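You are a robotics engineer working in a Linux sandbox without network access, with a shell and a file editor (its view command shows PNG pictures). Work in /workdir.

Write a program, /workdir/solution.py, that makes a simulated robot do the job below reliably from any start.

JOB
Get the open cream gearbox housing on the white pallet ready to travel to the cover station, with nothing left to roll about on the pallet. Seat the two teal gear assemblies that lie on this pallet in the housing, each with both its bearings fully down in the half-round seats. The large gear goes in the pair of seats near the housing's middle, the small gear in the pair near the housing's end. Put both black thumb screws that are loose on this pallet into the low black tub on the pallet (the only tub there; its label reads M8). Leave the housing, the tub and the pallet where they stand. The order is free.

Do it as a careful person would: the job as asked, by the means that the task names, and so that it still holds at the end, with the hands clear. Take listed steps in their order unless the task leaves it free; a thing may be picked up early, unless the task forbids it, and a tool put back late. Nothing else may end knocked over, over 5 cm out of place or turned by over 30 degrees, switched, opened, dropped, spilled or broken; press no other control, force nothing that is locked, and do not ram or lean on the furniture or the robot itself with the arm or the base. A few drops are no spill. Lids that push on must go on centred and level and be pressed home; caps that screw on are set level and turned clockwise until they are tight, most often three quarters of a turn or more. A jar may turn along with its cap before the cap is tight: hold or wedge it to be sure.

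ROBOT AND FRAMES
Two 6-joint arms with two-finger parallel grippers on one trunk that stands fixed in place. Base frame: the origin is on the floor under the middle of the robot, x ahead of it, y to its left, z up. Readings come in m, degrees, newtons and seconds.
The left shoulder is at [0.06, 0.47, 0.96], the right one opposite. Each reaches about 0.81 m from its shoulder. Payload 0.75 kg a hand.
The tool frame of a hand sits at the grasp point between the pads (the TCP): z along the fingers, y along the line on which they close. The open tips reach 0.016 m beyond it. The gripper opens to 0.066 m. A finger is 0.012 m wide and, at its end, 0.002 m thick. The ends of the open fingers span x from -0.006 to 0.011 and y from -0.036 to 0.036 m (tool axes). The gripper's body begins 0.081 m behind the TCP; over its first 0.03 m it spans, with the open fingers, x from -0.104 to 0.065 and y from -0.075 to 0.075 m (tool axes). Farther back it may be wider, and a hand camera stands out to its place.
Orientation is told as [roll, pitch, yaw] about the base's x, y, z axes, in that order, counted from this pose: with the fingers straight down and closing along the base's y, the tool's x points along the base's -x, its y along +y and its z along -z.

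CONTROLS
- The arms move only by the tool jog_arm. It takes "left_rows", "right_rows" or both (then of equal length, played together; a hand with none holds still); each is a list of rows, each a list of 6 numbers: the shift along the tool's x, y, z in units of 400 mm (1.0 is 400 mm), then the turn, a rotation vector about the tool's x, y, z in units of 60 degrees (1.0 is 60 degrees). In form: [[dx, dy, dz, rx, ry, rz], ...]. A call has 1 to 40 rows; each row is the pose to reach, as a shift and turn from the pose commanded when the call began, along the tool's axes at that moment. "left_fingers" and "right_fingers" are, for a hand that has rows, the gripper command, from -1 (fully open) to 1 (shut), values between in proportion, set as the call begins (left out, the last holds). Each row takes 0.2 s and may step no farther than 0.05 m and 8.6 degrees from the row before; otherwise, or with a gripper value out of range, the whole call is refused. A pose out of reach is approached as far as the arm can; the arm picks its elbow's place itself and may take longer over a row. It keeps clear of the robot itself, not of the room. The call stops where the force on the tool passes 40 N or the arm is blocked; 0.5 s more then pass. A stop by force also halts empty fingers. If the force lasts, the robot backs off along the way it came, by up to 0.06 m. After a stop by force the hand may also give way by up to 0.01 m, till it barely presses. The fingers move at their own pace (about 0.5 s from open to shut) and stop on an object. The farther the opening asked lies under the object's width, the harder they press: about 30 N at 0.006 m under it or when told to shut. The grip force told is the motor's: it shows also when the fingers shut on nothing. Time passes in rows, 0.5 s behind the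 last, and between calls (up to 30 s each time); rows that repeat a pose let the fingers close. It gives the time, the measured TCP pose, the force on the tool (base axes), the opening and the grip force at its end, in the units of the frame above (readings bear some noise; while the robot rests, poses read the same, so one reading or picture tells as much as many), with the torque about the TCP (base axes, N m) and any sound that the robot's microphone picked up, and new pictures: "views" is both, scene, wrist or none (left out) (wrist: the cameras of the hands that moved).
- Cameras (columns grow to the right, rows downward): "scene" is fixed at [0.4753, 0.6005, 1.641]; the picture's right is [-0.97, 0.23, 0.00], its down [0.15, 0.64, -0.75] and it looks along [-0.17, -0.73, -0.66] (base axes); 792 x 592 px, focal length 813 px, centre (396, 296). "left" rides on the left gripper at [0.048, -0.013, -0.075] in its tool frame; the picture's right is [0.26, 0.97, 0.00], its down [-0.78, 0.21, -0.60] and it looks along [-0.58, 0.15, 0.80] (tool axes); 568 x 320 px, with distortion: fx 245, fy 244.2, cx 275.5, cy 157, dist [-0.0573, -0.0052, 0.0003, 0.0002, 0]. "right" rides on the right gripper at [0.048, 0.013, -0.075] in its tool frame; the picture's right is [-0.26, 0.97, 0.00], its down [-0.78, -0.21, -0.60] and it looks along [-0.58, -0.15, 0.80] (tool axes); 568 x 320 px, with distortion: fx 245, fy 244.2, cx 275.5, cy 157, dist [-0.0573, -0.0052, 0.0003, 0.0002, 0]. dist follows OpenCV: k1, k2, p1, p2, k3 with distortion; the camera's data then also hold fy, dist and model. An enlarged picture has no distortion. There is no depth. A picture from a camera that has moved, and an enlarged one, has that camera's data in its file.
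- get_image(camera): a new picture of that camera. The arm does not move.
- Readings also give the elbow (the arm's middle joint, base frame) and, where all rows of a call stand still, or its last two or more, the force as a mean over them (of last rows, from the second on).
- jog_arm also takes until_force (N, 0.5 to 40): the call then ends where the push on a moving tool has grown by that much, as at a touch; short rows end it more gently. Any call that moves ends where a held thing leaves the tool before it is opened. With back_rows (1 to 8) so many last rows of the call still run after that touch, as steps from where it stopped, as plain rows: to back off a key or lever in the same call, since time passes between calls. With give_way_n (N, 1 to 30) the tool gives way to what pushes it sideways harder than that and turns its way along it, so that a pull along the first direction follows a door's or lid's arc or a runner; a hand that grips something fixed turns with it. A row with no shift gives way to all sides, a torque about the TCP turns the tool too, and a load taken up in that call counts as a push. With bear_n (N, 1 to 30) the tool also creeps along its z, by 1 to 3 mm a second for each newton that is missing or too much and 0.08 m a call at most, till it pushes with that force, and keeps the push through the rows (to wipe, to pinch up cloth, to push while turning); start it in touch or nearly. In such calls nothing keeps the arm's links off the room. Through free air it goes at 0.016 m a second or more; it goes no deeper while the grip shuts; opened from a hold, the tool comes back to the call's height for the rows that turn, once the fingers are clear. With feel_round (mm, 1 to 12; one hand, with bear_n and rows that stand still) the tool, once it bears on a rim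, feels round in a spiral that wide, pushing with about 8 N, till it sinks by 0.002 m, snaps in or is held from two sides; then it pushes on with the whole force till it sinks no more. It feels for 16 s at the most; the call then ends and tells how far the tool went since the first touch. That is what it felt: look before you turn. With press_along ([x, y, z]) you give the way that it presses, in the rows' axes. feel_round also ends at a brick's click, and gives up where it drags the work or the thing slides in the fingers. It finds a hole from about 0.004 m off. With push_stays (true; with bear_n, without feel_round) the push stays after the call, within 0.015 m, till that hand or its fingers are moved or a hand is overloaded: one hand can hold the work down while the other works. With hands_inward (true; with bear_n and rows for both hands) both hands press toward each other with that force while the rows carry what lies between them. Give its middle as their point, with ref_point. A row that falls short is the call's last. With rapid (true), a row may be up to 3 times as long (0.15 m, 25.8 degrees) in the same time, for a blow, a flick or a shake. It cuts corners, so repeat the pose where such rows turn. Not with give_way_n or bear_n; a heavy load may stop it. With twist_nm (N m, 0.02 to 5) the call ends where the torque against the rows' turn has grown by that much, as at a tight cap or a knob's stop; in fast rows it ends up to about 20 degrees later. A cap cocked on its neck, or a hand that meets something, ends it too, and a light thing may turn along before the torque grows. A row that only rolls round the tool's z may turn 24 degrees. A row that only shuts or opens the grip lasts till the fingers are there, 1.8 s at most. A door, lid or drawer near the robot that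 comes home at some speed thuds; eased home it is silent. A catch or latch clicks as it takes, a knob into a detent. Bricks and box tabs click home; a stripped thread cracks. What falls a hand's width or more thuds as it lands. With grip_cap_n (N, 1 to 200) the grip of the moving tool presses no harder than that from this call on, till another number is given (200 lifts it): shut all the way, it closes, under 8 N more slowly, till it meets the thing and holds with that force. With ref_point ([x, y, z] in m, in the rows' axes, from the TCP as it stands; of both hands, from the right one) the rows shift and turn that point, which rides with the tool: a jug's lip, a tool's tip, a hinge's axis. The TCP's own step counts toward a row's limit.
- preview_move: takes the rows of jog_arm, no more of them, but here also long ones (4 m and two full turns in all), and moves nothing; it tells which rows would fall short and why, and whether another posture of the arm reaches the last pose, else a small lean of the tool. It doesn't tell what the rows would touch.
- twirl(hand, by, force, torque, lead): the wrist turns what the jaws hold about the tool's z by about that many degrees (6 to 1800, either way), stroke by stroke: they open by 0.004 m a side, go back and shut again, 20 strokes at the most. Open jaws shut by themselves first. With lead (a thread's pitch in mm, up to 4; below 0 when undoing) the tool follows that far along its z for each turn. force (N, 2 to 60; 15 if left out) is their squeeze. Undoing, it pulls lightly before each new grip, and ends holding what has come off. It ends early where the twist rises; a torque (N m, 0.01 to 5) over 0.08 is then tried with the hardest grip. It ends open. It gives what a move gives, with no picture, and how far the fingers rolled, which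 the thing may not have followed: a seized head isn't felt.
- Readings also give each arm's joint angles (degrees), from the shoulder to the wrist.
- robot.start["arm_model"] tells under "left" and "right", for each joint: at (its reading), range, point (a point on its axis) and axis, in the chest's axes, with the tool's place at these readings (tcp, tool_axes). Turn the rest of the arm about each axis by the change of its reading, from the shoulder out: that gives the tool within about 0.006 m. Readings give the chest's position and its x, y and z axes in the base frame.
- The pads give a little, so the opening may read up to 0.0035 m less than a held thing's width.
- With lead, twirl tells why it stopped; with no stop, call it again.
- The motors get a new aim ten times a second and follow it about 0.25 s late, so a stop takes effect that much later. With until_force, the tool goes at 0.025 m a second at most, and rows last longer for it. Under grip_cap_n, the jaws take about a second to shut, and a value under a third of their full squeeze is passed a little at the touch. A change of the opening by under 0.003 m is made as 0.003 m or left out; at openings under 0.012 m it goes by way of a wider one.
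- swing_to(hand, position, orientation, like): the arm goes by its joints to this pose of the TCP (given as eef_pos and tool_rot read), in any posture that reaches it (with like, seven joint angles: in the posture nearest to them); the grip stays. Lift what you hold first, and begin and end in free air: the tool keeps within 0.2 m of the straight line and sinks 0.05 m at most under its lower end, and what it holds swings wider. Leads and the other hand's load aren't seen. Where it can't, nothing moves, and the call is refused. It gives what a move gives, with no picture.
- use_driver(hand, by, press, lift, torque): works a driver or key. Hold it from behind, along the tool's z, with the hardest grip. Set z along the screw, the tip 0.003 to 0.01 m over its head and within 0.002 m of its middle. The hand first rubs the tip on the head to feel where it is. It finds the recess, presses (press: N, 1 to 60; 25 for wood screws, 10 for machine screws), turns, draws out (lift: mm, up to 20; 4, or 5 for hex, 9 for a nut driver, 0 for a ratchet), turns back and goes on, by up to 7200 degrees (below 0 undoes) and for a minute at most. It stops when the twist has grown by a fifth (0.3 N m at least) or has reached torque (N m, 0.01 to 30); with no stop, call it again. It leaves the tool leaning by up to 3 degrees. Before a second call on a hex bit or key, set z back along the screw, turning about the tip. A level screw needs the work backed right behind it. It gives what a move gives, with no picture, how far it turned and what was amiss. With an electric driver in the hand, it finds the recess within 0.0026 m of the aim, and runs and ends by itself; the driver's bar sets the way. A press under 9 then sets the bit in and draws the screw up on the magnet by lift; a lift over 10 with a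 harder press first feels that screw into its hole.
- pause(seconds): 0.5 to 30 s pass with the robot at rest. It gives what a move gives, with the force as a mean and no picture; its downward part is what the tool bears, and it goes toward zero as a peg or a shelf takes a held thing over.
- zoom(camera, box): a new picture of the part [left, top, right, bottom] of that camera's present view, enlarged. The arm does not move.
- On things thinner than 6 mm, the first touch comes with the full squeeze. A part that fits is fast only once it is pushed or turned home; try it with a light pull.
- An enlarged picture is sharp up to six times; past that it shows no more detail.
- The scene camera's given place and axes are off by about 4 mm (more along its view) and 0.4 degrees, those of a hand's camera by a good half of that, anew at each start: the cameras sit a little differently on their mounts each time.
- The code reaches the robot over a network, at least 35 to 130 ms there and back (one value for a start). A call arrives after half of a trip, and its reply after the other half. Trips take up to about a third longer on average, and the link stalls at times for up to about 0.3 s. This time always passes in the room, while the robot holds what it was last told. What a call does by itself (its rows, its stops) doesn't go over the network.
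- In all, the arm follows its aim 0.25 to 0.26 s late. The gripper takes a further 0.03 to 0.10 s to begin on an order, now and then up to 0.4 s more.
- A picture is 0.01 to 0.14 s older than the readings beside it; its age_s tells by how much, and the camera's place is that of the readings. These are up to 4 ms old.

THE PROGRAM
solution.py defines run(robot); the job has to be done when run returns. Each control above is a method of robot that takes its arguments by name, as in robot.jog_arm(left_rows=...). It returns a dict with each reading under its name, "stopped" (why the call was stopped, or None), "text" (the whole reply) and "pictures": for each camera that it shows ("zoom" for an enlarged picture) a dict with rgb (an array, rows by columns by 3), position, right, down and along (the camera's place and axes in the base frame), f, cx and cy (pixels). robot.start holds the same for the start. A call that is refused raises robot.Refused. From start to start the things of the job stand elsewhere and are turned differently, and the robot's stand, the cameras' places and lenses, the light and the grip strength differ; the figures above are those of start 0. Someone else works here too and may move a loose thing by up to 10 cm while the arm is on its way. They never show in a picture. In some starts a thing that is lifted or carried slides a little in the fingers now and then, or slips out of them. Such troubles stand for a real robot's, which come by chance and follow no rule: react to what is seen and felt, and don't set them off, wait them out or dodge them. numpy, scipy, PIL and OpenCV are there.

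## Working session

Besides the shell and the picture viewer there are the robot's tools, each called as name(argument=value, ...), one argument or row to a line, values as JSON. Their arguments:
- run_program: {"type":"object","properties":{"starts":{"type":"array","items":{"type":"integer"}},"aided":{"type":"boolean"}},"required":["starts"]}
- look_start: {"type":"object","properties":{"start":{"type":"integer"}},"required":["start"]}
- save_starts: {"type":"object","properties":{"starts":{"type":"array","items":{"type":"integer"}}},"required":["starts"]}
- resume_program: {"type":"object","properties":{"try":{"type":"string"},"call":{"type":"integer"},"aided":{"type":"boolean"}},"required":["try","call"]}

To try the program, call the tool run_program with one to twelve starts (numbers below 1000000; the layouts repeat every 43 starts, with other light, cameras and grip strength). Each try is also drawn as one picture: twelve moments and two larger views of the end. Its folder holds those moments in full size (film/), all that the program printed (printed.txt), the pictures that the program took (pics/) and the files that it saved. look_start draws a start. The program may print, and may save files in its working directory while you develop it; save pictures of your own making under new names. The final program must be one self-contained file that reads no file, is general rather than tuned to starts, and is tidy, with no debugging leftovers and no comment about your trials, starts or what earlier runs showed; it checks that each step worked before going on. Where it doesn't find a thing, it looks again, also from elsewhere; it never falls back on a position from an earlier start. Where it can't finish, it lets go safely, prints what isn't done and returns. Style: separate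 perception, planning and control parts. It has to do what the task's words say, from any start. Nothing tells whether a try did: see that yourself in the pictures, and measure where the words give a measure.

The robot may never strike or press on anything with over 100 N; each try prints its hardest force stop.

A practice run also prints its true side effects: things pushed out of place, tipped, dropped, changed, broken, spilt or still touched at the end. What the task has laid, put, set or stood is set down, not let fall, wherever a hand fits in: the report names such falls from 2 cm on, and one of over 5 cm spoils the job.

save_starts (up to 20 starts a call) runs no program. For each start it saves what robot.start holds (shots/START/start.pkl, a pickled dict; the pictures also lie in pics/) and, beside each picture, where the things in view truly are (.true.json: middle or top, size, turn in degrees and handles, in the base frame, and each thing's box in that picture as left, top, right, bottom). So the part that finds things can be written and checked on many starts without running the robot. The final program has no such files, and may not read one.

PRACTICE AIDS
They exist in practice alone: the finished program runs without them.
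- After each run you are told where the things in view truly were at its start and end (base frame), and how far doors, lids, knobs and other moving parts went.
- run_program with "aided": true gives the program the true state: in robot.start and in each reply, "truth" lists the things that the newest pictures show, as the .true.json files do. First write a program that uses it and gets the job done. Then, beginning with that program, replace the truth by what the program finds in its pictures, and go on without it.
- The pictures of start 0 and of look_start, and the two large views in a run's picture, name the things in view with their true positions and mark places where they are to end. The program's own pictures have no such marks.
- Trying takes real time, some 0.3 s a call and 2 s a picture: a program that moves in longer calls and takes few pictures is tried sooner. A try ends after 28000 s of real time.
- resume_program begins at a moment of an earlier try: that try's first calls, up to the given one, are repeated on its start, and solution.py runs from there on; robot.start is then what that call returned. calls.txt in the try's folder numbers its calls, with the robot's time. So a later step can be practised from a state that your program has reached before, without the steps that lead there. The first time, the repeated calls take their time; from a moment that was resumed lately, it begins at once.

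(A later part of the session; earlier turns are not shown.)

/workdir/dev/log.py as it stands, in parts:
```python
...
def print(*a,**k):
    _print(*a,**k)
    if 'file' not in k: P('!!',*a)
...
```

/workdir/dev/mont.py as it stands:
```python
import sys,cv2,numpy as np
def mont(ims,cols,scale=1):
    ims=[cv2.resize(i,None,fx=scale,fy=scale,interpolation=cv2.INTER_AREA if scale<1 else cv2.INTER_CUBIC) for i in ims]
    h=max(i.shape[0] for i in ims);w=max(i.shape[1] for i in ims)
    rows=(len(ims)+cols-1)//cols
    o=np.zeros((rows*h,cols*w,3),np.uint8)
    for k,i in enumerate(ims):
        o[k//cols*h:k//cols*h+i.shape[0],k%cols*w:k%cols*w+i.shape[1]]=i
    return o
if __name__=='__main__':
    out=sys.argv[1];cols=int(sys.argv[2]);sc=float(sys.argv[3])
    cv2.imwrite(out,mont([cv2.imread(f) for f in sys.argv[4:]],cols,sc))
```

run_program(
  starts=[4,7,12,2],
  aided=true,
)

```text
start 4: the program ran to its end; ended at 545 s after 169 calls; force stops 0; side effects: none; picture: runs/022_start4/film.png
truly, at the start (base frame, m): small gear assembly middle [0.423, 0.128, 0.944], turned 180.0 degrees; near housing's input seat top [0.395, -0.093, 0.974], turned 180.0 degrees; large gear assembly middle [0.573, 0.103, 0.966], turned 180.0 degrees; near housing's output seat top [0.395, -0.027, 0.974], turned 180.0 degrees; thumb screw middle [0.301, 0.019, 0.937], turned 160.0 degrees; parts tub middle [0.56, -0.101, 0.946], turned -4.0 degrees; thumb screw middle [0.292, -0.119, 0.937], turned -91.0 degrees; gearbox housing middle [0.395, -0.04, 0.959], turned 180.0 degrees; input shaft middle [0.427, 0.128, 0.944], turned to -0.0 degrees (shut 0.0, open 360.0); track roller middle [0.31, 0.154, 0.88], turned to 0.0 degrees (shut 0.0, open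 360.0); track roller middle [0.31, -0.164, 0.88], turned to 0.0 degrees (shut 0.0, open 360.0); track roller middle [0.31, 0.2, 0.88], turned to 0.0 degrees (shut 0.0, open 360.0); track roller middle [0.31, -0.21, 0.88], turned to 0.0 degrees (shut 0.0, open 360.0); track roller middle [0.31, 0.245, 0.88], turned to 0.0 degrees (shut 0.0, open 360.0); track roller middle [0.31, -0.255, 0.88], turned to 0.0 degrees (shut 0.0, open 360.0); workpiece pallet middle [0.473, -0.007, 0.907], turned 180.0 degrees
truly, at the end (base frame, m): small gear assembly middle [0.423, 0.129, 0.944], turned 180.0 degrees; near housing's input seat top [0.395, -0.091, 0.974], turned 180.0 degrees; large gear assembly middle [0.573, 0.1, 0.966], turned 180.0 degrees; near housing's output seat top [0.395, -0.025, 0.974], turned 180.0 degrees; thumb screw middle [0.564, -0.088, 0.933], turned 155.0 degrees; parts tub middle [0.56, -0.099, 0.946], turned -4.0 degrees; thumb screw middle [0.27, -0.163, 0.929], turned 4.0 degrees; gearbox cover middle [0.414, -0.718, 1.029], turned -180.0 degrees; track roller middle [0.31, -0.574, 0.88], turned to -0.0 degrees (shut 0.0, open 360.0); track roller middle [0.31, -0.528, 0.88], turned to 0.0 degrees (shut 0.0, open 360.0); track roller middle [0.31, -0.483, 0.88], turned to 0.0 degrees (shut 0.0, open 360.0); gearbox housing middle [0.414, -0.718, 0.959], turned 180.0 degrees; track roller middle [0.31, -0.437, 0.88], turned to 0.0 degrees (shut 0.0, open 360.0); track roller middle [0.31, -0.392, 0.88], turned to 0.0 degrees (shut 0.0, open 360.0); track roller middle [0.31, -0.346, 0.88], turned to 0.0 degrees (shut 0.0, open 360.0); workpiece pallet middle [0.473, -0.728, 0.907], turned 180.0 degrees
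truly, parts that move: input shaft turns from 0 (shut) to 360 (open) degrees: -0 at the start, -0.1 to -0 on the way, -0.1 at the end; track roller turns from 0 (shut) to 360 (open) degrees: 0 at the start, 0 to 9.1 on the way, 8 at the end; track roller turns from 0 (shut) to 360 (open) degrees: 0 at the start, 0 to 0 on the way, 0 at the end; track roller turns from 0 (shut) to 360 (open) degrees: 0 at the start, 0 to 0 on the way, 0 at the end; track roller turns from 0 (shut) to 360 (open) degrees: 0 at the start, 0 to 0 on the way, 0 at the end; track roller turns from 0 (shut) to 360 (open) degrees: 0 at the start, 0 to 0 on the way, 0 at the end; track roller turns from 0 (shut) to 360 (open) degrees: 0 at the start, 0 to 0 on the way, 0 at the end; track roller turns from 0 (shut) to 360 (open) degrees: 0 at the start, 0 to 0 on the way, 0 at the end
Setback: the thumb screw is not where it was.
Setback: the thumb screw is not where it was.
Not done: a thumb screw was not found.

start 7: the program ran to its end; ended at 273 s after 107 calls; force stops 0; side effects: none; picture: runs/022_start7/film.png
truly, at the start (base frame, m): small gear assembly middle [0.423, 0.127, 0.944], turned 180.0 degrees; near housing's input seat top [0.395, -0.093, 0.974], turned 180.0 degrees; large gear assembly middle [0.573, 0.102, 0.966], turned 180.0 degrees; near housing's output seat top [0.395, -0.027, 0.974], turned 180.0 degrees; thumb screw middle [0.299, 0.058, 0.937], turned -24.0 degrees; parts tub middle [0.557, -0.146, 0.946], turned 180.0 degrees; thumb screw middle [0.302, -0.108, 0.937], turned 148.0 degrees; gearbox housing middle [0.395, -0.041, 0.959], turned 180.0 degrees; input shaft middle [0.427, 0.127, 0.944], turned to -0.0 degrees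 (shut 0.0, open 360.0); track roller middle [0.31, 0.154, 0.88], turned to 0.0 degrees (shut 0.0, open 360.0); track roller middle [0.31, -0.165, 0.88], turned to 0.0 degrees (shut 0.0, open 360.0); track roller middle [0.31, 0.199, 0.88], turned to 0.0 degrees (shut 0.0, open 360.0); track roller middle [0.31, -0.21, 0.88], turned to 0.0 degrees (shut 0.0, open 360.0); track roller middle [0.31, 0.245, 0.88], turned to 0.0 degrees (shut 0.0, open 360.0); track roller middle [0.31, -0.256, 0.88], turned to 0.0 degrees (shut 0.0, open 360.0); track roller middle [0.31, -0.301, 0.88], turned to 0.0 degrees (shut 0.0, open 360.0)
truly, at the end (base frame, m): small gear assembly middle [0.423, 0.126, 0.944], turned 180.0 degrees; near housing's input seat top [0.395, -0.094, 0.974], turned 180.0 degrees; large gear assembly middle [0.573, 0.101, 0.966], turned 180.0 degrees; near housing's output seat top [0.395, -0.028, 0.974], turned 180.0 degrees; thumb screw middle [0.554, -0.13, 0.938], turned -30.0 degrees; parts tub middle [0.556, -0.148, 0.946], turned 180.0 degrees; thumb screw middle [0.549, -0.153, 0.941], turned -158.0 degrees; gearbox cover middle [0.414, -0.719, 1.029], turned 180.0 degrees; track roller middle [0.31, -0.574, 0.88], turned to -0.0 degrees (shut 0.0, open 360.0); track roller middle [0.31, -0.529, 0.88], turned to 0.0 degrees (shut 0.0, open 360.0); track roller middle [0.31, -0.483, 0.88], turned to 0.0 degrees (shut 0.0, open 360.0); gearbox housing middle [0.414, -0.719, 0.959], turned 180.0 degrees; track roller middle [0.31, -0.438, 0.88], turned to 0.0 degrees (shut 0.0, open 360.0); track roller middle [0.31, -0.392, 0.88], turned to 0.0 degrees (shut 0.0, open 360.0); track roller middle [0.31, -0.347, 0.88], turned to 0.0 degrees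 (shut 0.0, open 360.0); workpiece pallet middle [0.473, -0.728, 0.907], turned 180.0 degrees
truly, parts that move: input shaft turns from 0 (shut) to 360 (open) degrees: -0 at the start, -0 to -0 on the way, -0 at the end; track roller turns from 0 (shut) to 360 (open) degrees: 0 at the start, 0 to 0.2 on the way, 0.2 at the end; track roller turns from 0 (shut) to 360 (open) degrees: 0 at the start, 0 to 0 on the way, 0 at the end; track roller turns from 0 (shut) to 360 (open) degrees: 0 at the start, 0 to 0 on the way, 0 at the end; track roller turns from 0 (shut) to 360 (open) degrees: 0 at the start, 0 to 0 on the way, 0 at the end; track roller turns from 0 (shut) to 360 (open) degrees: 0 at the start, 0 to 0 on the way, 0 at the end; track roller turns from 0 (shut) to 360 (open) degrees: 0 at the start, 0 to 0 on the way, 0 at the end; track roller turns from 0 (shut) to 360 (open) degrees: 0 at the start, 0 to 0 on the way, 0 at the end
Setback: the thumb screw is not where it was.
Both gears are seated, and both screws are in the tub.

start 12: the program ran to its end; ended at 258 s after 93 calls; force stops 0; side effects: none; picture: runs/022_start12/film.png
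truly, at the start (base frame, m): small gear assembly middle [0.423, 0.228, 0.944], turned 180.0 degrees; near housing's input seat top [0.407, -0.022, 0.974], turned -176.0 degrees; large gear assembly middle [0.573, 0.203, 0.966], turned 180.0 degrees; near housing's output seat top [0.403, 0.044, 0.974], turned -176.0 degrees; thumb screw middle [0.368, 0.172, 0.937], turned -67.0 degrees; parts tub middle [0.574, 0.004, 0.946], turned -114.0 degrees; thumb screw middle [0.292, 0.031, 0.937], turned 113.0 degrees; gearbox cover middle [0.414, -0.618, 1.029], turned -180.0 degrees; input shaft middle [0.427, 0.228, 0.944], turned to -0.0 degrees (shut 0.0, open 360.0); gearbox housing middle [0.414, -0.618, 0.959], turned 180.0 degrees; track roller middle [0.31, -0.474, 0.88], turned to -0.0 degrees (shut 0.0, open 360.0); track roller middle [0.31, -0.428, 0.88], turned to 0.0 degrees (shut 0.0, open 360.0); track roller middle [0.31, 0.254, 0.88], turned to 0.0 degrees (shut 0.0, open 360.0); track roller middle [0.31, -0.383, 0.88], turned to 0.0 degrees (shut 0.0, open 360.0); track roller middle [0.31, 0.3, 0.88], turned to 0.0 degrees (shut 0.0, open 360.0); gearbox housing middle [0.404, 0.03, 0.959], turned -176.0 degrees
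truly, at the end (base frame, m): small gear assembly middle [0.423, 0.23, 0.944], turned 180.0 degrees; near housing's input seat top [0.407, -0.02, 0.974], turned -176.0 degrees; large gear assembly middle [0.573, 0.209, 0.966], turned 180.0 degrees; near housing's output seat top [0.403, 0.046, 0.974], turned -176.0 degrees; thumb screw middle [0.572, 0.025, 0.941], turned 150.0 degrees; parts tub middle [0.574, 0.006, 0.946], turned -114.0 degrees; thumb screw middle [0.56, -0.022, 0.931], turned 139.0 degrees; gearbox cover middle [0.414, -0.618, 1.029], turned -180.0 degrees; gearbox housing middle [0.414, -0.618, 0.959], turned 180.0 degrees; track roller middle [0.31, -0.474, 0.88], turned to -0.0 degrees (shut 0.0, open 360.0); track roller middle [0.31, -0.428, 0.88], turned to 0.0 degrees (shut 0.0, open 360.0); track roller middle [0.31, -0.383, 0.88], turned to 0.0 degrees (shut 0.0, open 360.0); workpiece pallet middle [0.473, -0.628, 0.907], turned 180.0 degrees; track roller middle [0.31, -0.337, 0.88], turned to 0.0 degrees (shut 0.0, open 360.0); track roller middle [0.31, 0.345, 0.88], turned to 0.0 degrees (shut 0.0, open 360.0); track roller middle [0.31, -0.292, 0.88], turned to 0.0 degrees (shut 0.0, open 360.0)
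truly, parts that move: input shaft turns from 0 (shut) to 360 (open) degrees: -0 at the start, -0.1 to -0 on the way, -0.1 at the end; track roller turns from 0 (shut) to 360 (open) degrees: -0 at the start, -0 to -0 on the way, -0 at the end; track roller turns from 0 (shut) to 360 (open) degrees: 0 at the start, 0 to 0 on the way, 0 at the end; track roller turns from 0 (shut) to 360 (open) degrees: 0 at the start, 0 to 9.2 on the way, 9.2 at the end; track roller turns from 0 (shut) to 360 (open) degrees: 0 at the start, 0 to 0 on the way, 0 at the end; track roller turns from 0 (shut) to 360 (open) degrees: 0 at the start, 0 to 0 on the way, 0 at the end; track roller turns from 0 (shut) to 360 (open) degrees: 0 at the start, 0 to 0 on the way, 0 at the end; track roller turns from 0 (shut) to 360 (open) degrees: 0 at the start, 0 to 0 on the way, 0 at the end
Both gears are seated, and both screws are in the tub.

start 2: the program ran to its end; ended at 712 s after 267 calls; force stops 0; side effects: cover screw was dropped, not set down; thumb screw was let fall 5 cm into its place; picture: runs/022_start2/film.png
truly, at the start (base frame, m): small gear assembly middle [0.523, 0.127, 0.944], turned 180.0 degrees; near housing's input seat top [0.495, -0.093, 0.974], turned 180.0 degrees; large gear assembly middle [0.673, 0.102, 0.966], turned 180.0 degrees; near housing's output seat top [0.495, -0.027, 0.974], turned 180.0 degrees; thumb screw middle [0.427, 0.107, 0.937], turned 134.0 degrees; parts tub middle [0.677, -0.064, 0.946], turned 100.0 degrees; thumb screw middle [0.392, -0.149, 0.937], turned 13.0 degrees; track roller middle [0.41, -0.165, 0.88], turned to 0.0 degrees (shut 0.0, open 360.0); gearbox housing middle [0.495, -0.041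, 0.959], turned 180.0 degrees; track roller middle [0.41, -0.21, 0.88], turned to 0.0 degrees (shut 0.0, open 360.0); track roller middle [0.41, -0.256, 0.88], turned to 0.0 degrees (shut 0.0, open 360.0); track roller middle [0.41, -0.301, 0.88], turned to 0.0 degrees (shut 0.0, open 360.0); track roller middle [0.41, -0.347, 0.88], turned to 0.0 degrees (shut 0.0, open 360.0); track roller middle [0.41, -0.392, 0.88], turned to 0.0 degrees (shut 0.0, open 360.0); workpiece pallet middle [0.573, -0.008, 0.907], turned 180.0 degrees; track roller middle [0.41, 0.154, 0.88], turned to 0.0 degrees (shut 0.0, open 360.0)
truly, at the end (base frame, m): small gear assembly middle [0.523, 0.148, 0.944], turned 180.0 degrees; near housing's input seat top [0.497, -0.06, 0.974], turned -180.0 degrees; large gear assembly middle [0.673, 0.124, 0.966], turned 180.0 degrees; near housing's output seat top [0.497, 0.006, 0.974], turned -180.0 degrees; thumb screw middle [0.447, 0.195, 0.929], turned -19.0 degrees; parts tub middle [0.68, -0.031, 0.946], turned 99.0 degrees; thumb screw middle [0.397, -0.124, 0.937], turned -126.0 degrees; track roller middle [0.41, -0.574, 0.88], turned to -0.0 degrees (shut 0.0, open 360.0); track roller middle [0.41, -0.529, 0.88], turned to 0.0 degrees (shut 0.0, open 360.0); gearbox cover middle [0.514, -0.719, 1.029], turned 180.0 degrees; track roller middle [0.41, -0.483, 0.88], turned to 0.0 degrees (shut 0.0, open 360.0); track roller middle [0.41, -0.438, 0.88], turned to 0.0 degrees (shut 0.0, open 360.0); gearbox housing middle [0.514, -0.719, 0.959], turned 180.0 degrees; track roller middle [0.41, -0.392, 0.88], turned to 0.0 degrees (shut 0.0, open 360.0); track roller middle [0.41, -0.347, 0.88], turned to 0.0 degrees (shut 0.0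, open 360.0); workpiece pallet middle [0.573, -0.728, 0.907], turned 180.0 degrees
truly, parts that move: track roller turns from 0 (shut) to 360 (open) degrees: 0 at the start, 0 to 0 on the way, 0 at the end; track roller turns from 0 (shut) to 360 (open) degrees: 0 at the start, 0 to 0 on the way, 0 at the end; track roller turns from 0 (shut) to 360 (open) degrees: 0 at the start, 0 to 0 on the way, 0 at the end; track roller turns from 0 (shut) to 360 (open) degrees: 0 at the start, 0 to 0 on the way, 0 at the end; track roller turns from 0 (shut) to 360 (open) degrees: 0 at the start, 0 to 0 on the way, 0 at the end; track roller turns from 0 (shut) to 360 (open) degrees: 0 at the start, 0 to 0 on the way, 0 at the end; track roller turns from 0 (shut) to 360 (open) degrees: 0 at the start, -4.3 to 130.3 on the way, 130.3 at the end; track roller turns from 0 (shut) to 360 (open) degrees: -0 at the start, -0 to -0 on the way, -0 at the end
Setback: the thumb screw is not where it was.
Setback: the thumb screw is not where it was.
Setback: the thumb screw did not get into the tub.
Setback: the thumb screw is not where it was.
Setback: the thumb screw is not where it was.
Setback: the thumb screw is not where it was.
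Setback: the thumb screw has slipped out of the fingers.
Not done: a thumb screw is not in the tub; a thumb screw is not in the tub.
```

```bash
cd /workdir && sed -n '/####/,$p' runs/022_start2/log.txt | grep -v confirm | cut -c1-190 | head -190
```

```text
#### toppled
  mv 32 miss [-2.4 -0.1  0.3] 0.5deg |F| 8 sp191 gap 44.1
find thumb screw  False 0.60/26 0.00/0 0.00/0  0.7s
find thumb screw fallen True 0.86/72 0.88/66 0.83/70 [ 411.3 -142.9  925.4] 3.7s
find thumb screw  False 0.60/26 0.00/0 0.00/0  0.6s
find thumb screw fallen True 0.86/71 0.68/38 0.58/48 [431.9  90.7 928.9] 3.6s
scene 3 t82 housi 0.96/528 [ 0.  -1.3 -0.2] | tub 0.81/161 [-0.1  0.   0.1] | large 0.77/251 [ 0.2 -0.2 -0.3] | small 0.81/288 [ 0.2 -0.4 -0.6] missing []
== take thumb screw right t82
  mv 26 miss [0.2 0.6 2.7] 0.4deg |F|27 sp62 gap 44.1
look 4 t106 -housi 0.24/30 [ 10.4 -13.3   3. ] | -thumb 0.26/23 [ -1.7 -12.7  -3.8]  off [-10.1 -20.2  25.8  -3.6   0.9   0.2]  0.2s
find thumb screw  False 0.94/51 0.65/13 0.54/15  0.3s
find thumb screw fallen False 0.85/74 0.61/22 0.00/0  0.9s
!! Setback: the thumb screw is not where it was.
  mv  6 miss [-0.4 -0.8  6. ] 0.5deg |F|26 sp43 gap 44.1
  mv  1 miss [ 0.5 -0.3  3.3] 0.4deg |F|10 sp44 gap 44.1
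  mv 25 miss [-2.1  1.  -4.3] 0.5deg |F|15 sp195 gap 44.1
find thumb screw  False 0.72/31 0.60/24 0.56/9  0.8s
find thumb screw fallen True 0.83/69 0.81/68 0.60/50 [ 409.9 -139.2  928.9] 3.8s
scene 5 t118 housi 0.95/524 [1.  1.1 0. ] | tub 0.80/159 [-0.2 -0.2  0.1] | large 0.76/250 [ 0.2 -0.6 -0.2] | small 0.83/296 [ 0.  -1.  -0.3] | thumb 0.82/69 [-0.2 -0.2 -0.2] missing []
== take thumb screw right t118
  mv 25 miss [ 1.4  3.3 -4.8] 0.2deg |F| 8 sp139 gap 33.9
look 6 t141 -housi 0.30/32 [-17.8   3.2 -17.7] | -thumb 0.46/38 [ 4.9 11.1  9.8]  off [-16.  -12.2  19.7  -2.3   1.5   3.1]  0.2s
find thumb screw  False 1.00/54 0.00/0 0.00/0  0.3s
find thumb screw fallen False 0.89/81 0.55/36 0.49/28  0.8s
!! Setback: the thumb screw is not where it was.
  mv  6 miss [ 2.4 -1.1 -1.8] 0.5deg |F|10 sp119 gap 33.9
  mv 24 miss [ 0.7  0.5 -0.8] 0.7deg |F| 9 sp191 gap 33.9
find thumb screw  False 0.79/34 0.00/0 0.50/20  0.7s
find thumb screw fallen False 0.83/69 0.81/68 0.71/24  3.4s
scene 7 t152 housi 0.95/521 [0.1 0.1 0. ] | tub 0.81/160 [-0.1  0.   0.1] | large 0.77/251 [ 0.1 -0.1 -0.2] | small 0.83/296 [ 0.1 -0.2 -0.2] | thumb 0.86/71 [ 0.  -0.1 -0.2] missing ['thumb
look 8 t152   off [-1.8  3.5  0.9  0.8  0.3  0.4]  0.1s
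look 9 t152   off [-25.9   8.4  14.5   0.2   3.6  -0.2]  0.1s
  mv 26 miss [-2.8  1.7  5.8] 0.7deg |F|26 sp39 gap 66.0
look 10 t168 -housi 0.25/105 [-3.1 -2.4 -1.5] | -tub 0.53/90 [ 5.3 -5.1  2. ] | large 0.52/161 [-3.6 -2.1 -5.6] | -small 0.38/30 [ 0.4 -1.1 -1.4]  off [ -5.7 -20.3  23.9  -3.8  -1.7  -0.7]  
find thumb screw  False 0.67/16 0.56/25 0.00/0  0.7s
find thumb screw fallen False 0.71/60 0.67/56 0.72/13  2.9s
  mv 27 miss [-0.1 -0.1  0.7] 0.2deg |F| 7 sp187 gap 66.0
  mv 27 miss [-0.9  1.3  7.6] 0.8deg |F|24 sp42 gap 66.0
look 11 t191 housi 0.94/484 [-3.1 -1.1  3.9] | tub 0.98/100 [ 0.3 -0.6  0. ] | large 0.68/167 [ 0.2 -0.   0.1] | small 0.77/264 [-0.5  0.5 -0.5] | thumb 0.92/76 [-0.8  0.3  0.4]  off [ 9.2  
find thumb screw  False 0.65/11 0.53/46 0.00/0  0.7s
find thumb screw fallen False 0.87/62 0.81/68 0.80/55  2.8s
  mv 26 miss [-0.5  1.5 -4.1] 0.7deg |F| 7 sp190 gap 66.0
  mv 22 miss [-2.  -1.3  0.8] 0.5deg |F|13 sp130 gap 66.0
look 12 t214 -housi 0.37/150 [ 0.2 -4.9  8.1] | -tub 0.25/23 [ -4.7 -16.5   1.1] | -large 0.20/37 [-0.9  0.1  5.2] | -small 0.34/36 [-0.1 -0.   1.6] | thumb 0.80/57 [-9.2 -4.1 -4.4]  off [ -
find thumb screw  True 0.73/52 0.65/28 0.55/48 [ 408.9 -161.6  948.5] 0.8s
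== take thumb screw right t214
  mv 45 miss [-0.7 -0.  -5.4] 1.0deg |F|11 sp133 gap 44.1
look 13 t236 -housi 0.24/15 [-3.1 -0.1 -0.6] | thumb 1.00/54 [-2.9  4.7 -0.1]  off [  0.2 -16.4  21.9  -3.6  -2.6  -0.4]  0.2s
  mv  6 miss [-0.3  0.9  0.6] 0.3deg |F| 8 sp143 gap 44.1
look 14 t239 -housi 0.31/11 [-2.1  3.8  0.2] | thumb 1.00/54 [-1.2  2.3 -0.2]  off [  1.3 -15.4  22.1  -3.5  -2.4  -0.1]  0.2s
  mv  4 miss [-2.1  0.6 -3. ] 0.7deg |F| 8 sp149 gap 44.1
  mv  1 miss [-2.4  1.9  1.4] 0.2deg |F|17 sp151 gap 44.1
  mv  1 miss [-2.4  2.8  0.2] 0.5deg |F|16 sp152 gap 44.1
  mv  1 miss [ 4.3 -4.4  0.3] 0.6deg |F| 3 sp152 gap 44.1
  settled [ 3.9 -4.9  1.9] (2, 2, 2.5)
look 15 t244 thumb 0.94/51 [-1.   3.9 -0.8]  off [  2.5 -14.9  22.6  -3.3  -2.1   0.3]  0.1s
  mv  2 miss [ 4.4 -2.3  2.1] 0.7deg |F|18 sp152 gap 44.1
  mv  1 miss [ 0.7 -1.   0. ] 0.6deg |F|15 sp153 gap 44.1
  settled [-0.3 -2.1  1.9] (2.5, 2.5, 3)
look 16 t248 *thumb 0.78/32 [-4.1  1.  -1.3]  off [  2.9 -14.9  22.6  -3.3  -2.2   0.2]  0.1s
  mv  4 miss [-0.9  2.4  0.1] 0.4deg |F|11 sp139 gap 16.2
look 17 t250 *thumb 0.84/37 [-0.7  0.7  2.5] | -housi 0.11/6 [-6.  -1.8  0. ]  off [  2.2 -16.1  22.9  -3.3  -2.2   0. ]  0.2s
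== put thumb screw right t250
  rest 11.1 [  45.1  -39.5    0.  -163.5] [686.2 -67.4 977.6] sp24 
  mv 65 miss [ 3.6 -7.4 -6.8] 0.6deg |F| 7 sp74 gap 16.2
look 18 t267 -*thumb 0.73/30 [ 0.6 -1.1 -0.9] | -housi 0.13/8 [-0.2 -0.3 -0.1] | tub 0.61/103 [-3.5 19.4  8.4] | -large 0.27/88 [-5.2  0.7 -3.2] | -small 0.42/53 [-1.8 -1.2 -0.7]  off [-4.9 
  rest 13.5 [  45.2  -39.5    0.  -163.5] [690.6 -63.8 978. ] sp15 
  mv  6 miss [-2.2  1.3 17. ] 0.8deg |F|35 sp15 gap 16.2
look 19 t270 -*thumb 0.72/28 [ 0.6 -1.1 -0.7] | tub 0.64/61 [-0.9  2.   1.5] | -large 0.30/108 [-2.9 -1.1 -6.1] | -small 0.13/25 [ 0.3 -1.6 -5. ]  off [ -1.5 -12.8  10.7  -4.1  -1.5   0.4]  
  rest 13.4 [  45.2  -39.5    0.  -163.5] [690.9 -63.9 978. ] sp15 
  mv  5 miss [ 0.1  1.3 -0.5] 0.4deg |F|32 sp12 gap 16.2
  mv  2 miss [ 1.3  0.6 11.6] 1.3deg |F|26 sp13 gap 16.2
  mv  2 miss [ 1.8 -1.4 11.4] 1.6deg |F|32 sp15 gap 16.2
  mv  2 miss [ 1.1 -1.2 11.1] 1.5deg |F|33 sp17 gap 16.2
!! Setback: the thumb screw did not get into the tub.
== put_back thumb screw right t277
== set_down thumb screw right t277
  rest 0.2 [ -5.  -17.5   0.  108.6] [ 402.3 -152.5  947.3] sp138 [295.4  93.6  46.1 281.2  80.   37.9]
  mv 63 miss [-3.7 -0.6 -6.2] 1.6deg |F| 8 sp121 gap 16.2
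look 20 t294 *thumb 0.81/26 [ 0.8 -3.  -1.7] | -housi 0.08/6 [-5.4  1.9 -2.3]  off [  6.3 -16.9  21.3  -3.6  -2.3  -0.5]  0.2s
  rest 0.2 [ -5.7 -16.4   0.  108.4] [ 402.3 -152.5  947.3] sp131 [-2.7 -1.9 31.9 -2.7 -1.8 31.9]
  mv  1 miss [ 1.7 -6.9 -0.2] 1.5deg |F| 2 sp121 gap 16.2
  mv  1 miss [-1.2  1.2 -1. ] 0.2deg |F|14 sp121 gap 16.2
  mv  1 miss [ 2.3 -5.4 -3.2] 1.0deg |F|15 sp123 gap 16.2
  mv  1 miss [ 1.5 -0.5 -0.2] 0.7deg |F|14 sp123 gap 16.2
  mv  1 miss [-0.  -1.  -0.6] 0.4deg |F|12 sp124 gap 16.2
  settled [-0.  -1.5 -2.3] (0.8, 2, 3)
  mv 19 miss [-2.  -1.8 -2.1] 0.5deg |F| 7 sp129 gap 16.2
look 21 t304 -*thumb 0.72/28 [-2.3  2.7 -1.2]  off [  6.7 -16.2  21.3  -3.5  -2.3  -0.3]  0.1s
  bearings thumb [-2.   0.   7.8 -1.9  0.2  7.8] True
  mv  1 miss [ 3.  -5.4  1.1] 1.0deg |F| 9 sp133 gap 16.2
  mv  1 miss [-0.6  0.9 -1.1] 0.4deg |F|14 sp134 gap 16.2
  settled [-0.8  0.6 -0.2] (2, 2, 2.5)
look 22 t306 *thumb 0.80/37 [-0.3  2.9  1.1]  off [  6.7 -16.   21.1  -3.5  -2.3  -0.2]  0.1s
  bearings thumb [-1.3  4.8  1.1 -0.4  5.6  1.1] True
  mv  2 miss [-3.4 -2.6 -4.4] 0.8deg |F|10 sp128 gap 30.3
  mv  1 miss [ 3.  -4.5 -0.6] 0.7deg |F| 7 sp126 gap 30.3
  mv  6 miss [-0.7  0.7 -1.4] 0.4deg |F| 4 sp115 gap 30.3
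look 23 t312 -housi 0.24/18 [-1.5  9.2  0.6] | thumb 0.72/39 [ 2.  -2.6 -6.8]  off [  5.6 -16.1  22.5  -3.6  -2.3  -0.6]  0.3s
  mv  8 miss [ 2.1 -6.9  4.1] 1.0deg |F|23 sp36 gap 66.0
look 24 t316 -housi 0.36/117 [-10.5  -4.2   9.3] | tub 0.95/61 [ 6.  -1.   4.1] | -large 0.34/26 [-3.1 -3.9 -4.1] | -small 0.48/22 [ 0.  -1.4 -3. ] | -thumb 0.04/3 [ 0.1 -0.4 -0.3]  off [ -1
  mv  6 miss [ 1.3  2.9 -4.4] 0.5deg |F|16 sp74 gap 66.0
look 25 t319 -housi 0.29/73 [-6.3  1.1  2.3] | -thumb 0.57/31 [-2.1 -6.7 -0.3]  off [  2.3 -18.5  21.5  -3.3  -1.3  -1.5]  0.1s
  mv 24 miss [-2.6 -3.8  1. ] 1.0deg |F| 7 sp200 gap 66.0
scene 26 t330 housi 0.97/531 [-0.3 19.6 -0.1] | tub 0.79/151 [ 1.3  8.9 -0.2] | large 0.72/236 [-0.6 -4.5 -0. ] | small 0.82/292 [ -0.1 -10.4  -0.1] | thumb 0.93/77 [ 0.3  6.2 -0.4] | -thumb
== take thumb screw right t330
  mv 28 miss [-0.2  0.6 -2.9] 0.6deg |F| 8 sp112 gap 44.1
look 27 t344 -thumb 0.41/22 [  4.1 -12.2  -0.2]  off [  4.  -18.6  15.9  -2.7  -1.    0.9]  0.1s
find thumb screw  False 0.63/34 0.00/0 0.17/9  0.1s
find thumb screw fallen False 0.61/54 0.60/55 0.52/43  0.3s
!! Setback: the thumb screw is not where it was.
  mv  5 miss [ 3.1 -2.7 -0.5] 0.6deg |F|13 sp90 gap 44.1
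  mv 27 miss [-1.1 -1.6  1.7] 0.5deg |F|10 sp201 gap 44.1
find thumb screw  False 0.74/32 0.00/0 0.38/5  0.7s
find thumb screw fallen False 0.68/57 0.62/52 0.58/38  3.7s
scene 28 t356 housi 0.96/529 [-0.1  0.4  0. ] | tub 0.75/143 [-0.2  0.9  0.1] | large 0.76/250 [ 0.1 -0.5 -0.1] | small 0.81/287 [ 0.2 -0.9 -0.2] | thumb 0.87/72 [-0.1  0.4 -0.1] missing ['t
look 29 t356   off [-2.5  6.7  1.   1.2  1.6  1.5]  0.1s
look 30 t356   off [-13.5  -5.8  18.3  -1.4   3.6  -1. ]  0.0s
  mv 26 miss [-2.5  1.2  7.9] 0.6deg |F|11 sp41 gap 66.0
look 31 t371 -housi 0.36/147 [-3.8 -3.5  3.8] | -tub 0.47/82 [ 0.3 -7.   0.9] | large 0.49/150 [ 1.3 -3.5  5.4] | small 0.89/33 [ 0.7 -1.1 -1. ]  off [  0.2 -11.4  20.7  -2.8   0.   -2. ]  0
find thumb screw  False 0.73/19 0.53/46 0.52/13  0.6s
find thumb screw fallen False 1.00/19 0.94/17 0.00/0  1.9s
  mv 27 miss [-3.2  1.9 -1.7] 1.5deg |F|10 sp203 gap 66.0
  mv 23 miss [0.7 1.2 3.5] 0.8deg |F|12 sp43 gap 66.0
look 32 t393 housi 0.90/284 [0.4 0.2 1.3] | tub 1.00/55 [-0.2 -0.4  0.2] | small 0.83/173 [ 0.1 -0.3 -0.4] | thumb 0.92/77 [-0.4  0.   0.1]  off [10.6  8.6 -0.3  2.2 -0.3  1.5]  0.3s
find thumb screw  False 0.62/54 0.68/25 0.59/38  0.5s
find thumb screw fallen False 0.67/41 0.63/53 0.61/42  2.1s
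  mv 22 miss [ 1.4  3.4 -1.3] 0.4deg |F| 4 sp188 gap 66.0
  mv 26 miss [-4.3 -0.9  3.6] 0.4deg |F|17 sp43 gap 66.0
look 33 t413 -housi 0.30/78 [-4.5 -1.6  1.7] | -tub 0.56/100 [-1.9 -7.4  0.1] | -large 0.44/144 [-2.8  0.3  0.7] | -small 0.19/6 [ 0.2 -0.1 -0.5]  off [ -1.  -11.3  20.5  -3.    0.3  -1.9]  
find thumb screw  False 0.89/17 0.53/46 0.00/0  0.5s
find thumb screw fallen False 0.88/15 1.00/10 0.76/16  1.8s
  mv 26 miss [-0.9 -2.7 -0.3] 1.5deg |F| 5 sp199 gap 66.0
  mv 21 miss [0.  2.9 0.2] 0.5deg |F|17 sp44 gap 66.0
look 34 t433 housi 1.00/207 [ 0.3  0.1 -0.2] | tub 1.00/41 [ 0.4  0.2 -0. ] | large 0.78/174 [-0.  -0.2  0. ] | small 0.87/283 [-0.8  0.1  0. ]  off [ 8.9  9.6 -0.1  2.3  0.   1.5]  0.4s
find thumb screw  False 0.77/24 0.00/0 0.00/0  0.5s
find thumb screw fallen False 0.00/0 0.00/0 0.00/0  1.9s
  mv 21 miss [ 1.8  2.9 -0. ] 0.3deg |F| 5 sp188 gap 66.0
  mv 29 miss [-5.5 -3.2  6.9] 0.2deg |F|25 sp43 gap 66.0
look 35 t453 -housi 0.46/238 [ -7.7 -10.3  14.3] | -tub 0.52/30 [-4.6 -8.4 13.5] | -large 0.31/47 [-1.7 -5.4  5.6] | -small 0.50/99 [-0.3 -2.4  5.2] | thumb 0.81/69 [ 6.2 -0.2  4.8]  off [ 2
find thumb screw  False 0.60/52 0.62/8 0.00/0  0.6s
find thumb screw fallen False 0.71/27 0.72/18 0.54/22  1.7s
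  mv 16 miss [ 1.1 -4.1 -4.1] 1.1deg |F|19 sp43 gap 66.0
look 36 t462 -housi 0.26/45 [ 7.7 -1.9 -9.9] | -tub 0.67/133 [-13.3 -13.6   2. ] | -large 0.48/95 [-13.2   1.2  -3.9]  off [ -6.1 -10.2  16.   -2.7   1.   -1.8]  0.2s
find thumb screw  False 0.73/27 0.50/33 0.00/0  0.5s
find thumb screw fallen False 0.83/20 0.80/16 0.69/11  2.1s
== take thumb screw right t462
  mv 46 miss [ -1.3  -0.2 -12.9] 1.3deg |F| 8 sp40 gap 27.9
look 37 t480 -housi 0.17/11 [-2.2 -1.4 -2.2] | -small 0.27/26 [ 0.8 -7.7  0.3] | -thumb 0.59/53 [ -1.6 -12.6   2.7]  off [  5.3 -11.   14.8  -2.   -0.9  -1.1]  0.2s
find thumb screw  False 0.52/35 0.00/0 0.48/28  0.3s
find thumb screw fallen False 0.65/55 0.64/56 0.53/48  0.9s
find thumb screw  False 0.52/35 0.00/0 0.48/28  0.2s
find thumb screw fallen False 0.65/55 0.64/56 0.53/48  0.8s
!! Setback: the thumb screw is not where it was.
  mv  6 miss [-1.8  1.8  3.5] 0.4deg |F|34 sp26 gap 27.9
  mv 34 miss [-1.8 -1.1  0.6] 0.5deg |F|11 sp198 gap 27.9
find thumb screw  False 0.79/34 0.00/0 0.29/4  0.6s
find thumb screw fallen True 0.78/65 0.68/57 0.58/48 [437.5 117.5 928.9] 3.0s
find thumb screw  False 0.79/34 0.00/0 0.29/4  0.5s
find thumb screw fallen False 0.68/57 0.72/41 0.91/21  2.9s
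scene 38 t496 housi 0.96/529 [-0.1 -0.1  0. ] | tub 0.75/143 [-0.2  0.2  0.1] | large 0.75/247 [-0.2  0.1 -0.1] | small 0.80/284 [ 0.5 -0.1 -0.1] missing ['thumb screw']
look 39 t496   off [-1.5  6.9  1.4  1.4  1.8  1.5]  0.1s
look 40 t496   off [-14.8  -2.   14.1  -1.    4.6  -1.3]  0.0s
  mv 26 miss [-4.3 -5.   7.5] 0.2deg |F|26 sp45 gap 66.0
look 41 t514 -housi 0.41/161 [-8.2 -5.7  2.4] | -tub 0.74/115 [ -9.7 -18.4   7.6] | -large 0.44/138 [-4.9 -1.5  0.5] | -small 0.52/15 [-0.4 -1.  -2.2]  off [ -4.  -10.3  16.6  -2.5   0.4  -2
find thumb screw  False 0.95/20 0.79/11 0.61/28  0.6s
find thumb screw fallen False 0.95/21 0.88/15 0.71/25  2.3s
  mv 26 miss [ 1.4 -3.8 -1.7] 1.3deg |F|10 sp197 gap 66.0
  mv 23 miss [-1.2  2.9 10.7] 1.2deg |F|19 sp41 gap 66.0
look 42 t535 housi 0.91/347 [ 0.7 -0.4  0.2] | tub 1.00/59 [-0.1 -0.2  0.1] | small 0.85/179 [-0.1  0.1 -0.2] | thumb 0.79/66 [ 0.3 -0.6 -0.2]  off [10.6  9.8  0.2  2.3 -0.3  1.5]  0.3s
find thumb screw  False 0.75/21 0.57/51 0.57/36  0.6s
find thumb screw fallen False 0.92/47 0.85/52 0.67/56  2.2s
  mv 23 miss [ 1.5  2.5 -2.2] 0.9deg |F| 4 sp189 gap 66.0
  mv 26 miss [-3.1  0.4  8.8] 0.5deg |F|27 sp41 gap 66.0
look 43 t556 -housi 0.49/210 [-2.8 -0.7  3.9] | tub 0.71/120 [ -7.9 -14.5   3.2] | large 0.61/201 [-6.5  0.6  3. ] | -small 0.44/23 [-0.   0.1  0.2]  off [ 7.   3.1 15.1 -2.8  1.3 -1.9]  0.4
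find thumb screw  True 0.89/41 0.77/20 0.53/24 [777.5 -79.1 948.5] 0.6s
  mv 27 miss [-1.9 -3.6 -3.6] 1.4deg |F|10 sp200 gap 66.0
== take thumb screw left t571
  mv 31 miss [-0.9  1.3  2.1] 0.4deg |F| 6 sp80 gap 33.9
look 44 t579 small 0.82/128 [ 1.6 -0.9  1.6] | thumb 0.80/73 [-0.4  0.6 -0.5]  off [ 9.1 10.6 -1.8  2.2 -0.   0.9]  0.2s
  mv  7 miss [ 2.1 -0.5 -0.1] 0.5deg |F|15 sp88 gap 33.9
look 45 t582 small 0.78/57 [0.1 0.4 0.1] | thumb 0.93/83 [-0.4  0.2 -0.5]  off [ 8.9 10.5 -1.7  2.2 -0.   0.6]  0.2s
  mv  4 miss [-0.5  1.3 -2.4] 0.5deg |F| 5 sp97 gap 33.9
  mv  1 miss [ 2.2 -0.6  3.2] 0.5deg |F| 9 sp98 gap 33.9
  mv  1 miss [ 1.1 -0.8 -0.2] 0.4deg |F|18 sp99 gap 34.2
  settled [ 0.7 -0.5 -0. ] (2, 2, 2.5)
look 46 t586 thumb 0.92/80 [ 0.4 -0.4  0.5]  off [ 8.7 10.4 -2.   2.1 -0.   0.5]  0.1s
  mv  1 miss [-1.  -0.1  1. ] 0.3deg |F| 2 sp99 gap 34.2
  settled [-0.7 -0.2 -0.2] (2.5, 2.5, 3)
look 47 t588 *thumb 0.85/47 [-0.2 -0.8  0.3]  off [ 8.9 10.3 -1.8  2.1 -0.   0.5]  0.1s
```

```bash
cd /workdir && sed -n '1,/####/p' runs/022_start2/log.txt | grep -v confirm | cut -c1-190; tail -45 runs/022_start2/log.txt | grep -v "  mv\|confirm" | cut -c1-170; cd dev; python mont.py /tmp/m.jpg 2 1 ../runs/022_start2/v01.jpg ../runs/022_start2/v02.jpg ../runs/022_start2/v04.jpg ../runs/022_start2/v10.jpg
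```

```text
  mv 11 miss [ 3.   2.5 -2.6] 0.6deg |F|10 sp185 gap 66.0
  mv 23 miss [ 1.2 -3.7  0.6] 1.0deg |F| 5 sp182 gap 66.0
find housing  True 0.95/521 0.44/243 0.35/194 [495.6 -38.4 998. ] 1.1s
find tub  True 0.84/168 0.48/97 0.45/89 [676.1 -65.6 920.1] 3.6s
find large gear  True 0.77/253 0.65/213 0.44/159 [673.6  99.2 965.9] 2.8s
find small gear  True 0.81/288 0.81/288 0.69/248 [523.3 124.9 943.8] 1.9s
find thumb screw  True 0.95/79 0.70/61 0.75/9 [426.8 104.8 948.5] 0.8s
find thumb screw  True 0.71/62 0.75/9 0.57/24 [ 391.5 -152.   948.5] 0.7s
scene 0 t11 housi 0.95/523 [ 1.5 -2.4 -2.8] missing []
  mv 33 miss [-0.9 -0.4 -7.7] 0.9deg |F| 6 sp120 gap 44.1
look 1 t35 small 0.91/41 [ 0.4 -0.2  0.2] | thumb 1.00/54 [-1.5  2.5 -2.8]  off [ 1.  -1.5  2.4 -0.1 -0.6 -0.4]  0.3s
  mv  4 miss [ 0.3  2.2 -2.5] 0.4deg |F| 7 sp127 gap 44.1
  mv  4 miss [-1.4  0.5  0.8] 0.1deg |F|18 sp110 gap 44.1
  mv  7 miss [-0.1 -1.1  3.1] 0.4deg |F| 9 sp88 gap 44.1
  mv 32 miss [-1.   0.7 -1.3] 0.5deg |F|12 sp187 gap 44.1
  mv 31 miss [-2.3 -1.6 -4.2] 0.4deg |F| 8 sp145 gap 44.1
look 2 t64 thumb 0.91/49 [ 11.5  29.9 -23.2]  off [ -5.4 -21.8  23.   -3.7  -0.1  -1.2]  0.1s
  mv  9 miss [-1.  -0.3  0.2] 0.3deg |F| 6 sp147 gap 44.1
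  mv  4 miss [ 0.3  0.1 -3.4] 0.4deg |F|20 sp166 gap 44.1
  mv  7 miss [-1.9 -2.4 -5.6] 0.6deg |F| 9 sp146 gap 44.1
  mv  1 miss [-0.5 -0.1 -1.5] 0.3deg |F|10 sp143 gap 44.1
#### toppled
scene 55 t621 housi 0.97/532 [-0.4  0.2 -0. ] | tub 0.79/150 [-0.4  0.6  0.1] | large 0.77/252 [ 0.6 -0.4 -0.1] | small 0.82/294 [ 0.2 -1.  -0.1] | -thumb 0.12/10 [ 6.3  
== take thumb screw right t621
look 56 t639 -thumb 0.60/52 [6.1 0.7 2.5]  off [14.1  3.2 12.1 -2.2 -0.4 -1. ]  0.1s
find thumb screw  False 0.61/42 0.00/0 0.00/0  0.2s
find thumb screw fallen True 0.92/80 0.62/54 0.53/44 [421.9 141.2 930. ] 0.5s
!! Setback: the thumb screw is not where it was.
scene 57 t657 housi 0.97/530 [-0.1  0.2  0. ] | tub 0.79/150 [-0.   0.1  0.1] | large 0.77/254 [ 0.1 -0.1 -0.1] | small 0.82/294 [ 0.  -0.3 -0.1] | -thumb 0.16/9 [-0.   2
== take thumb screw right t657
look 58 t674 thumb 0.91/79 [-0.2 -1.5  1.8]  off [ 9.2  5.3  6.5 -2.  -0.6 -1.3]  0.1s
look 59 t678 small 0.69/31 [ 1.7 -0.3  1. ] | thumb 0.91/81 [-1.8 -1.1  1.9]  off [ 8.1  6.1  4.3 -2.  -0.5 -1.3]  0.2s
  settled [0.9 1.6 5. ] (2, 2, 2.5)
look 60 t682 -small 0.49/24 [0.6 0.2 0.2] | -thumb 0.55/50 [-5.1  2.7  0.4]  off [ 8.1  6.1  4.  -2.  -0.5 -1.3]  0.1s
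  settled [1.2 0.1 4.8] (2.5, 2.5, 3)
look 61 t686 *thumb 0.72/44 [6.9 0.7 1.3] | -small 0.34/20 [ 0.2 -0.3 -0.1]  off [ 8.   6.2  4.  -2.  -0.5 -1.3]  0.1s
look 62 t691 -*thumb 0.33/27 [ 7.   3.1 -0.9] | -small 0.25/28 [-0.3  1.8  0.6]  off [ 8.1  5.3  4.  -2.  -0.5 -1.5]  0.2s
== put thumb screw right t691
  rest 10.0 [ 31.  -44.2   0.    1.7] [681.7 -61.6 977.4] sp29 
  STOP row 6 ( the held thing left the tool;  spare 31
!! Setback: the thumb screw has slipped out of the fingers.
find thumb screw  False 0.56/24 0.00/0 0.00/0  0.6s
find thumb screw fallen True 0.80/68 0.77/61 0.66/55 [ 408.4 -113.   925.3] 3.3s
scene 63 t712 housi 0.96/528 [ 0.7 14.7 -0.1] | tub 0.74/141 [-0.3  0.5  0. ] | large 0.72/234 [-0.1  0.8 -0.1] | small 0.82/290 [-0.2  1.9 -0.2] | -thumb 0.14/7 [-0.4 -0
!! Not done: a thumb screw is not in the tub; a thumb screw is not in the tub.
end t712 calls 194 cpu 175
```

View /tmp/m.jpg

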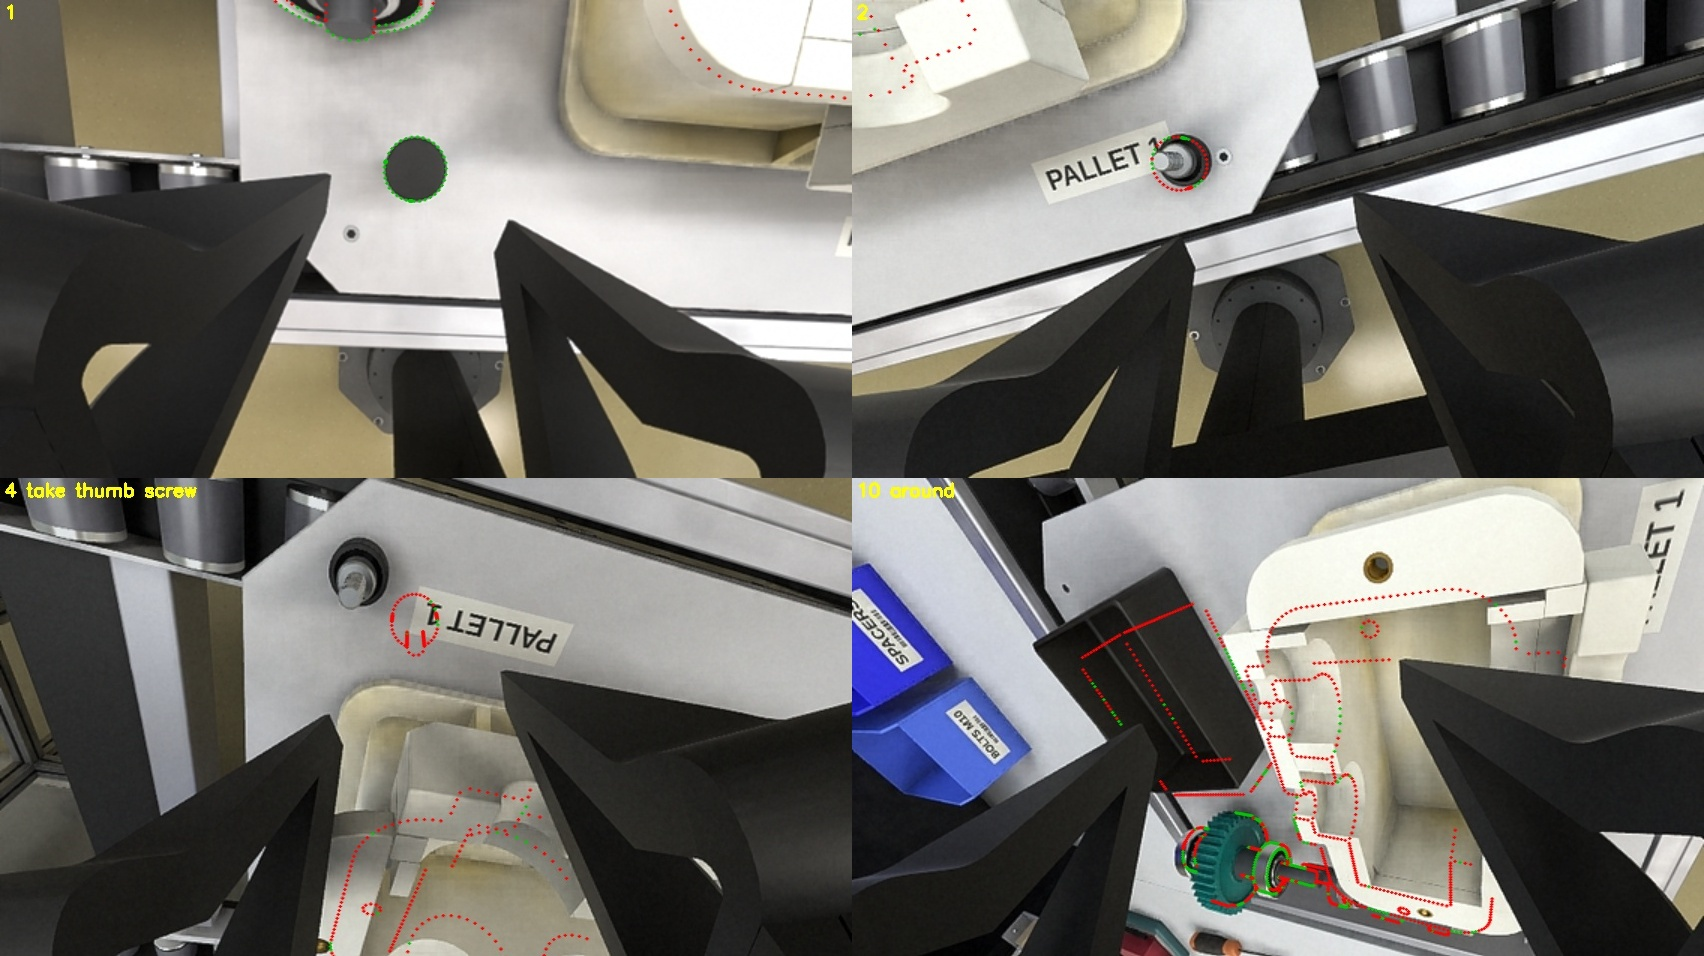

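```bash
cd /workdir && ls runs/022_start2/pics | head -12; ls runs/022_start2/film; python - <<'E'
import cv2,numpy as np
a=cv2.imread('runs/022_start2/v00.jpg'); b=cv2.imread('runs/022_start2/v03.jpg'); c=cv2.imread('runs/021_start2/v03.jpg')
print(a.shape)
o=np.hstack([cv2.resize(x[200:480,520:790],None,fx=2.2,fy=2.2,interpolation=cv2.INTER_CUBIC) for x in (a,b)])
c=cv2.resize(c,(int(c.shape[1]*o.shape[0]/c.shape[0]*.62),int(o.shape[0]*.62))); c=np.vstack([c,np.zeros((o.shape[0]-c.shape[0],c.shape[1],3),np.uint8)])
cv2.imwrite('/tmp/m.jpg',np.hstack([o,c]))
E
```

```text
000_left.json
000_left.png
000_right.json
000_right.png
000_scene.json
000_scene.png
007_scene.json
007_scene.png
008_scene.json
008_scene.png
009_zoom.json
009_zoom.png
00_0s.png
01_41s.png
02_63s.png
03_110s.png
04_150s.png
05_214s.png
06_270s.png
07_356s.png
08_450s.png
09_619s.png
10_657s.png
11_712s.png
(592, 792, 3)
```

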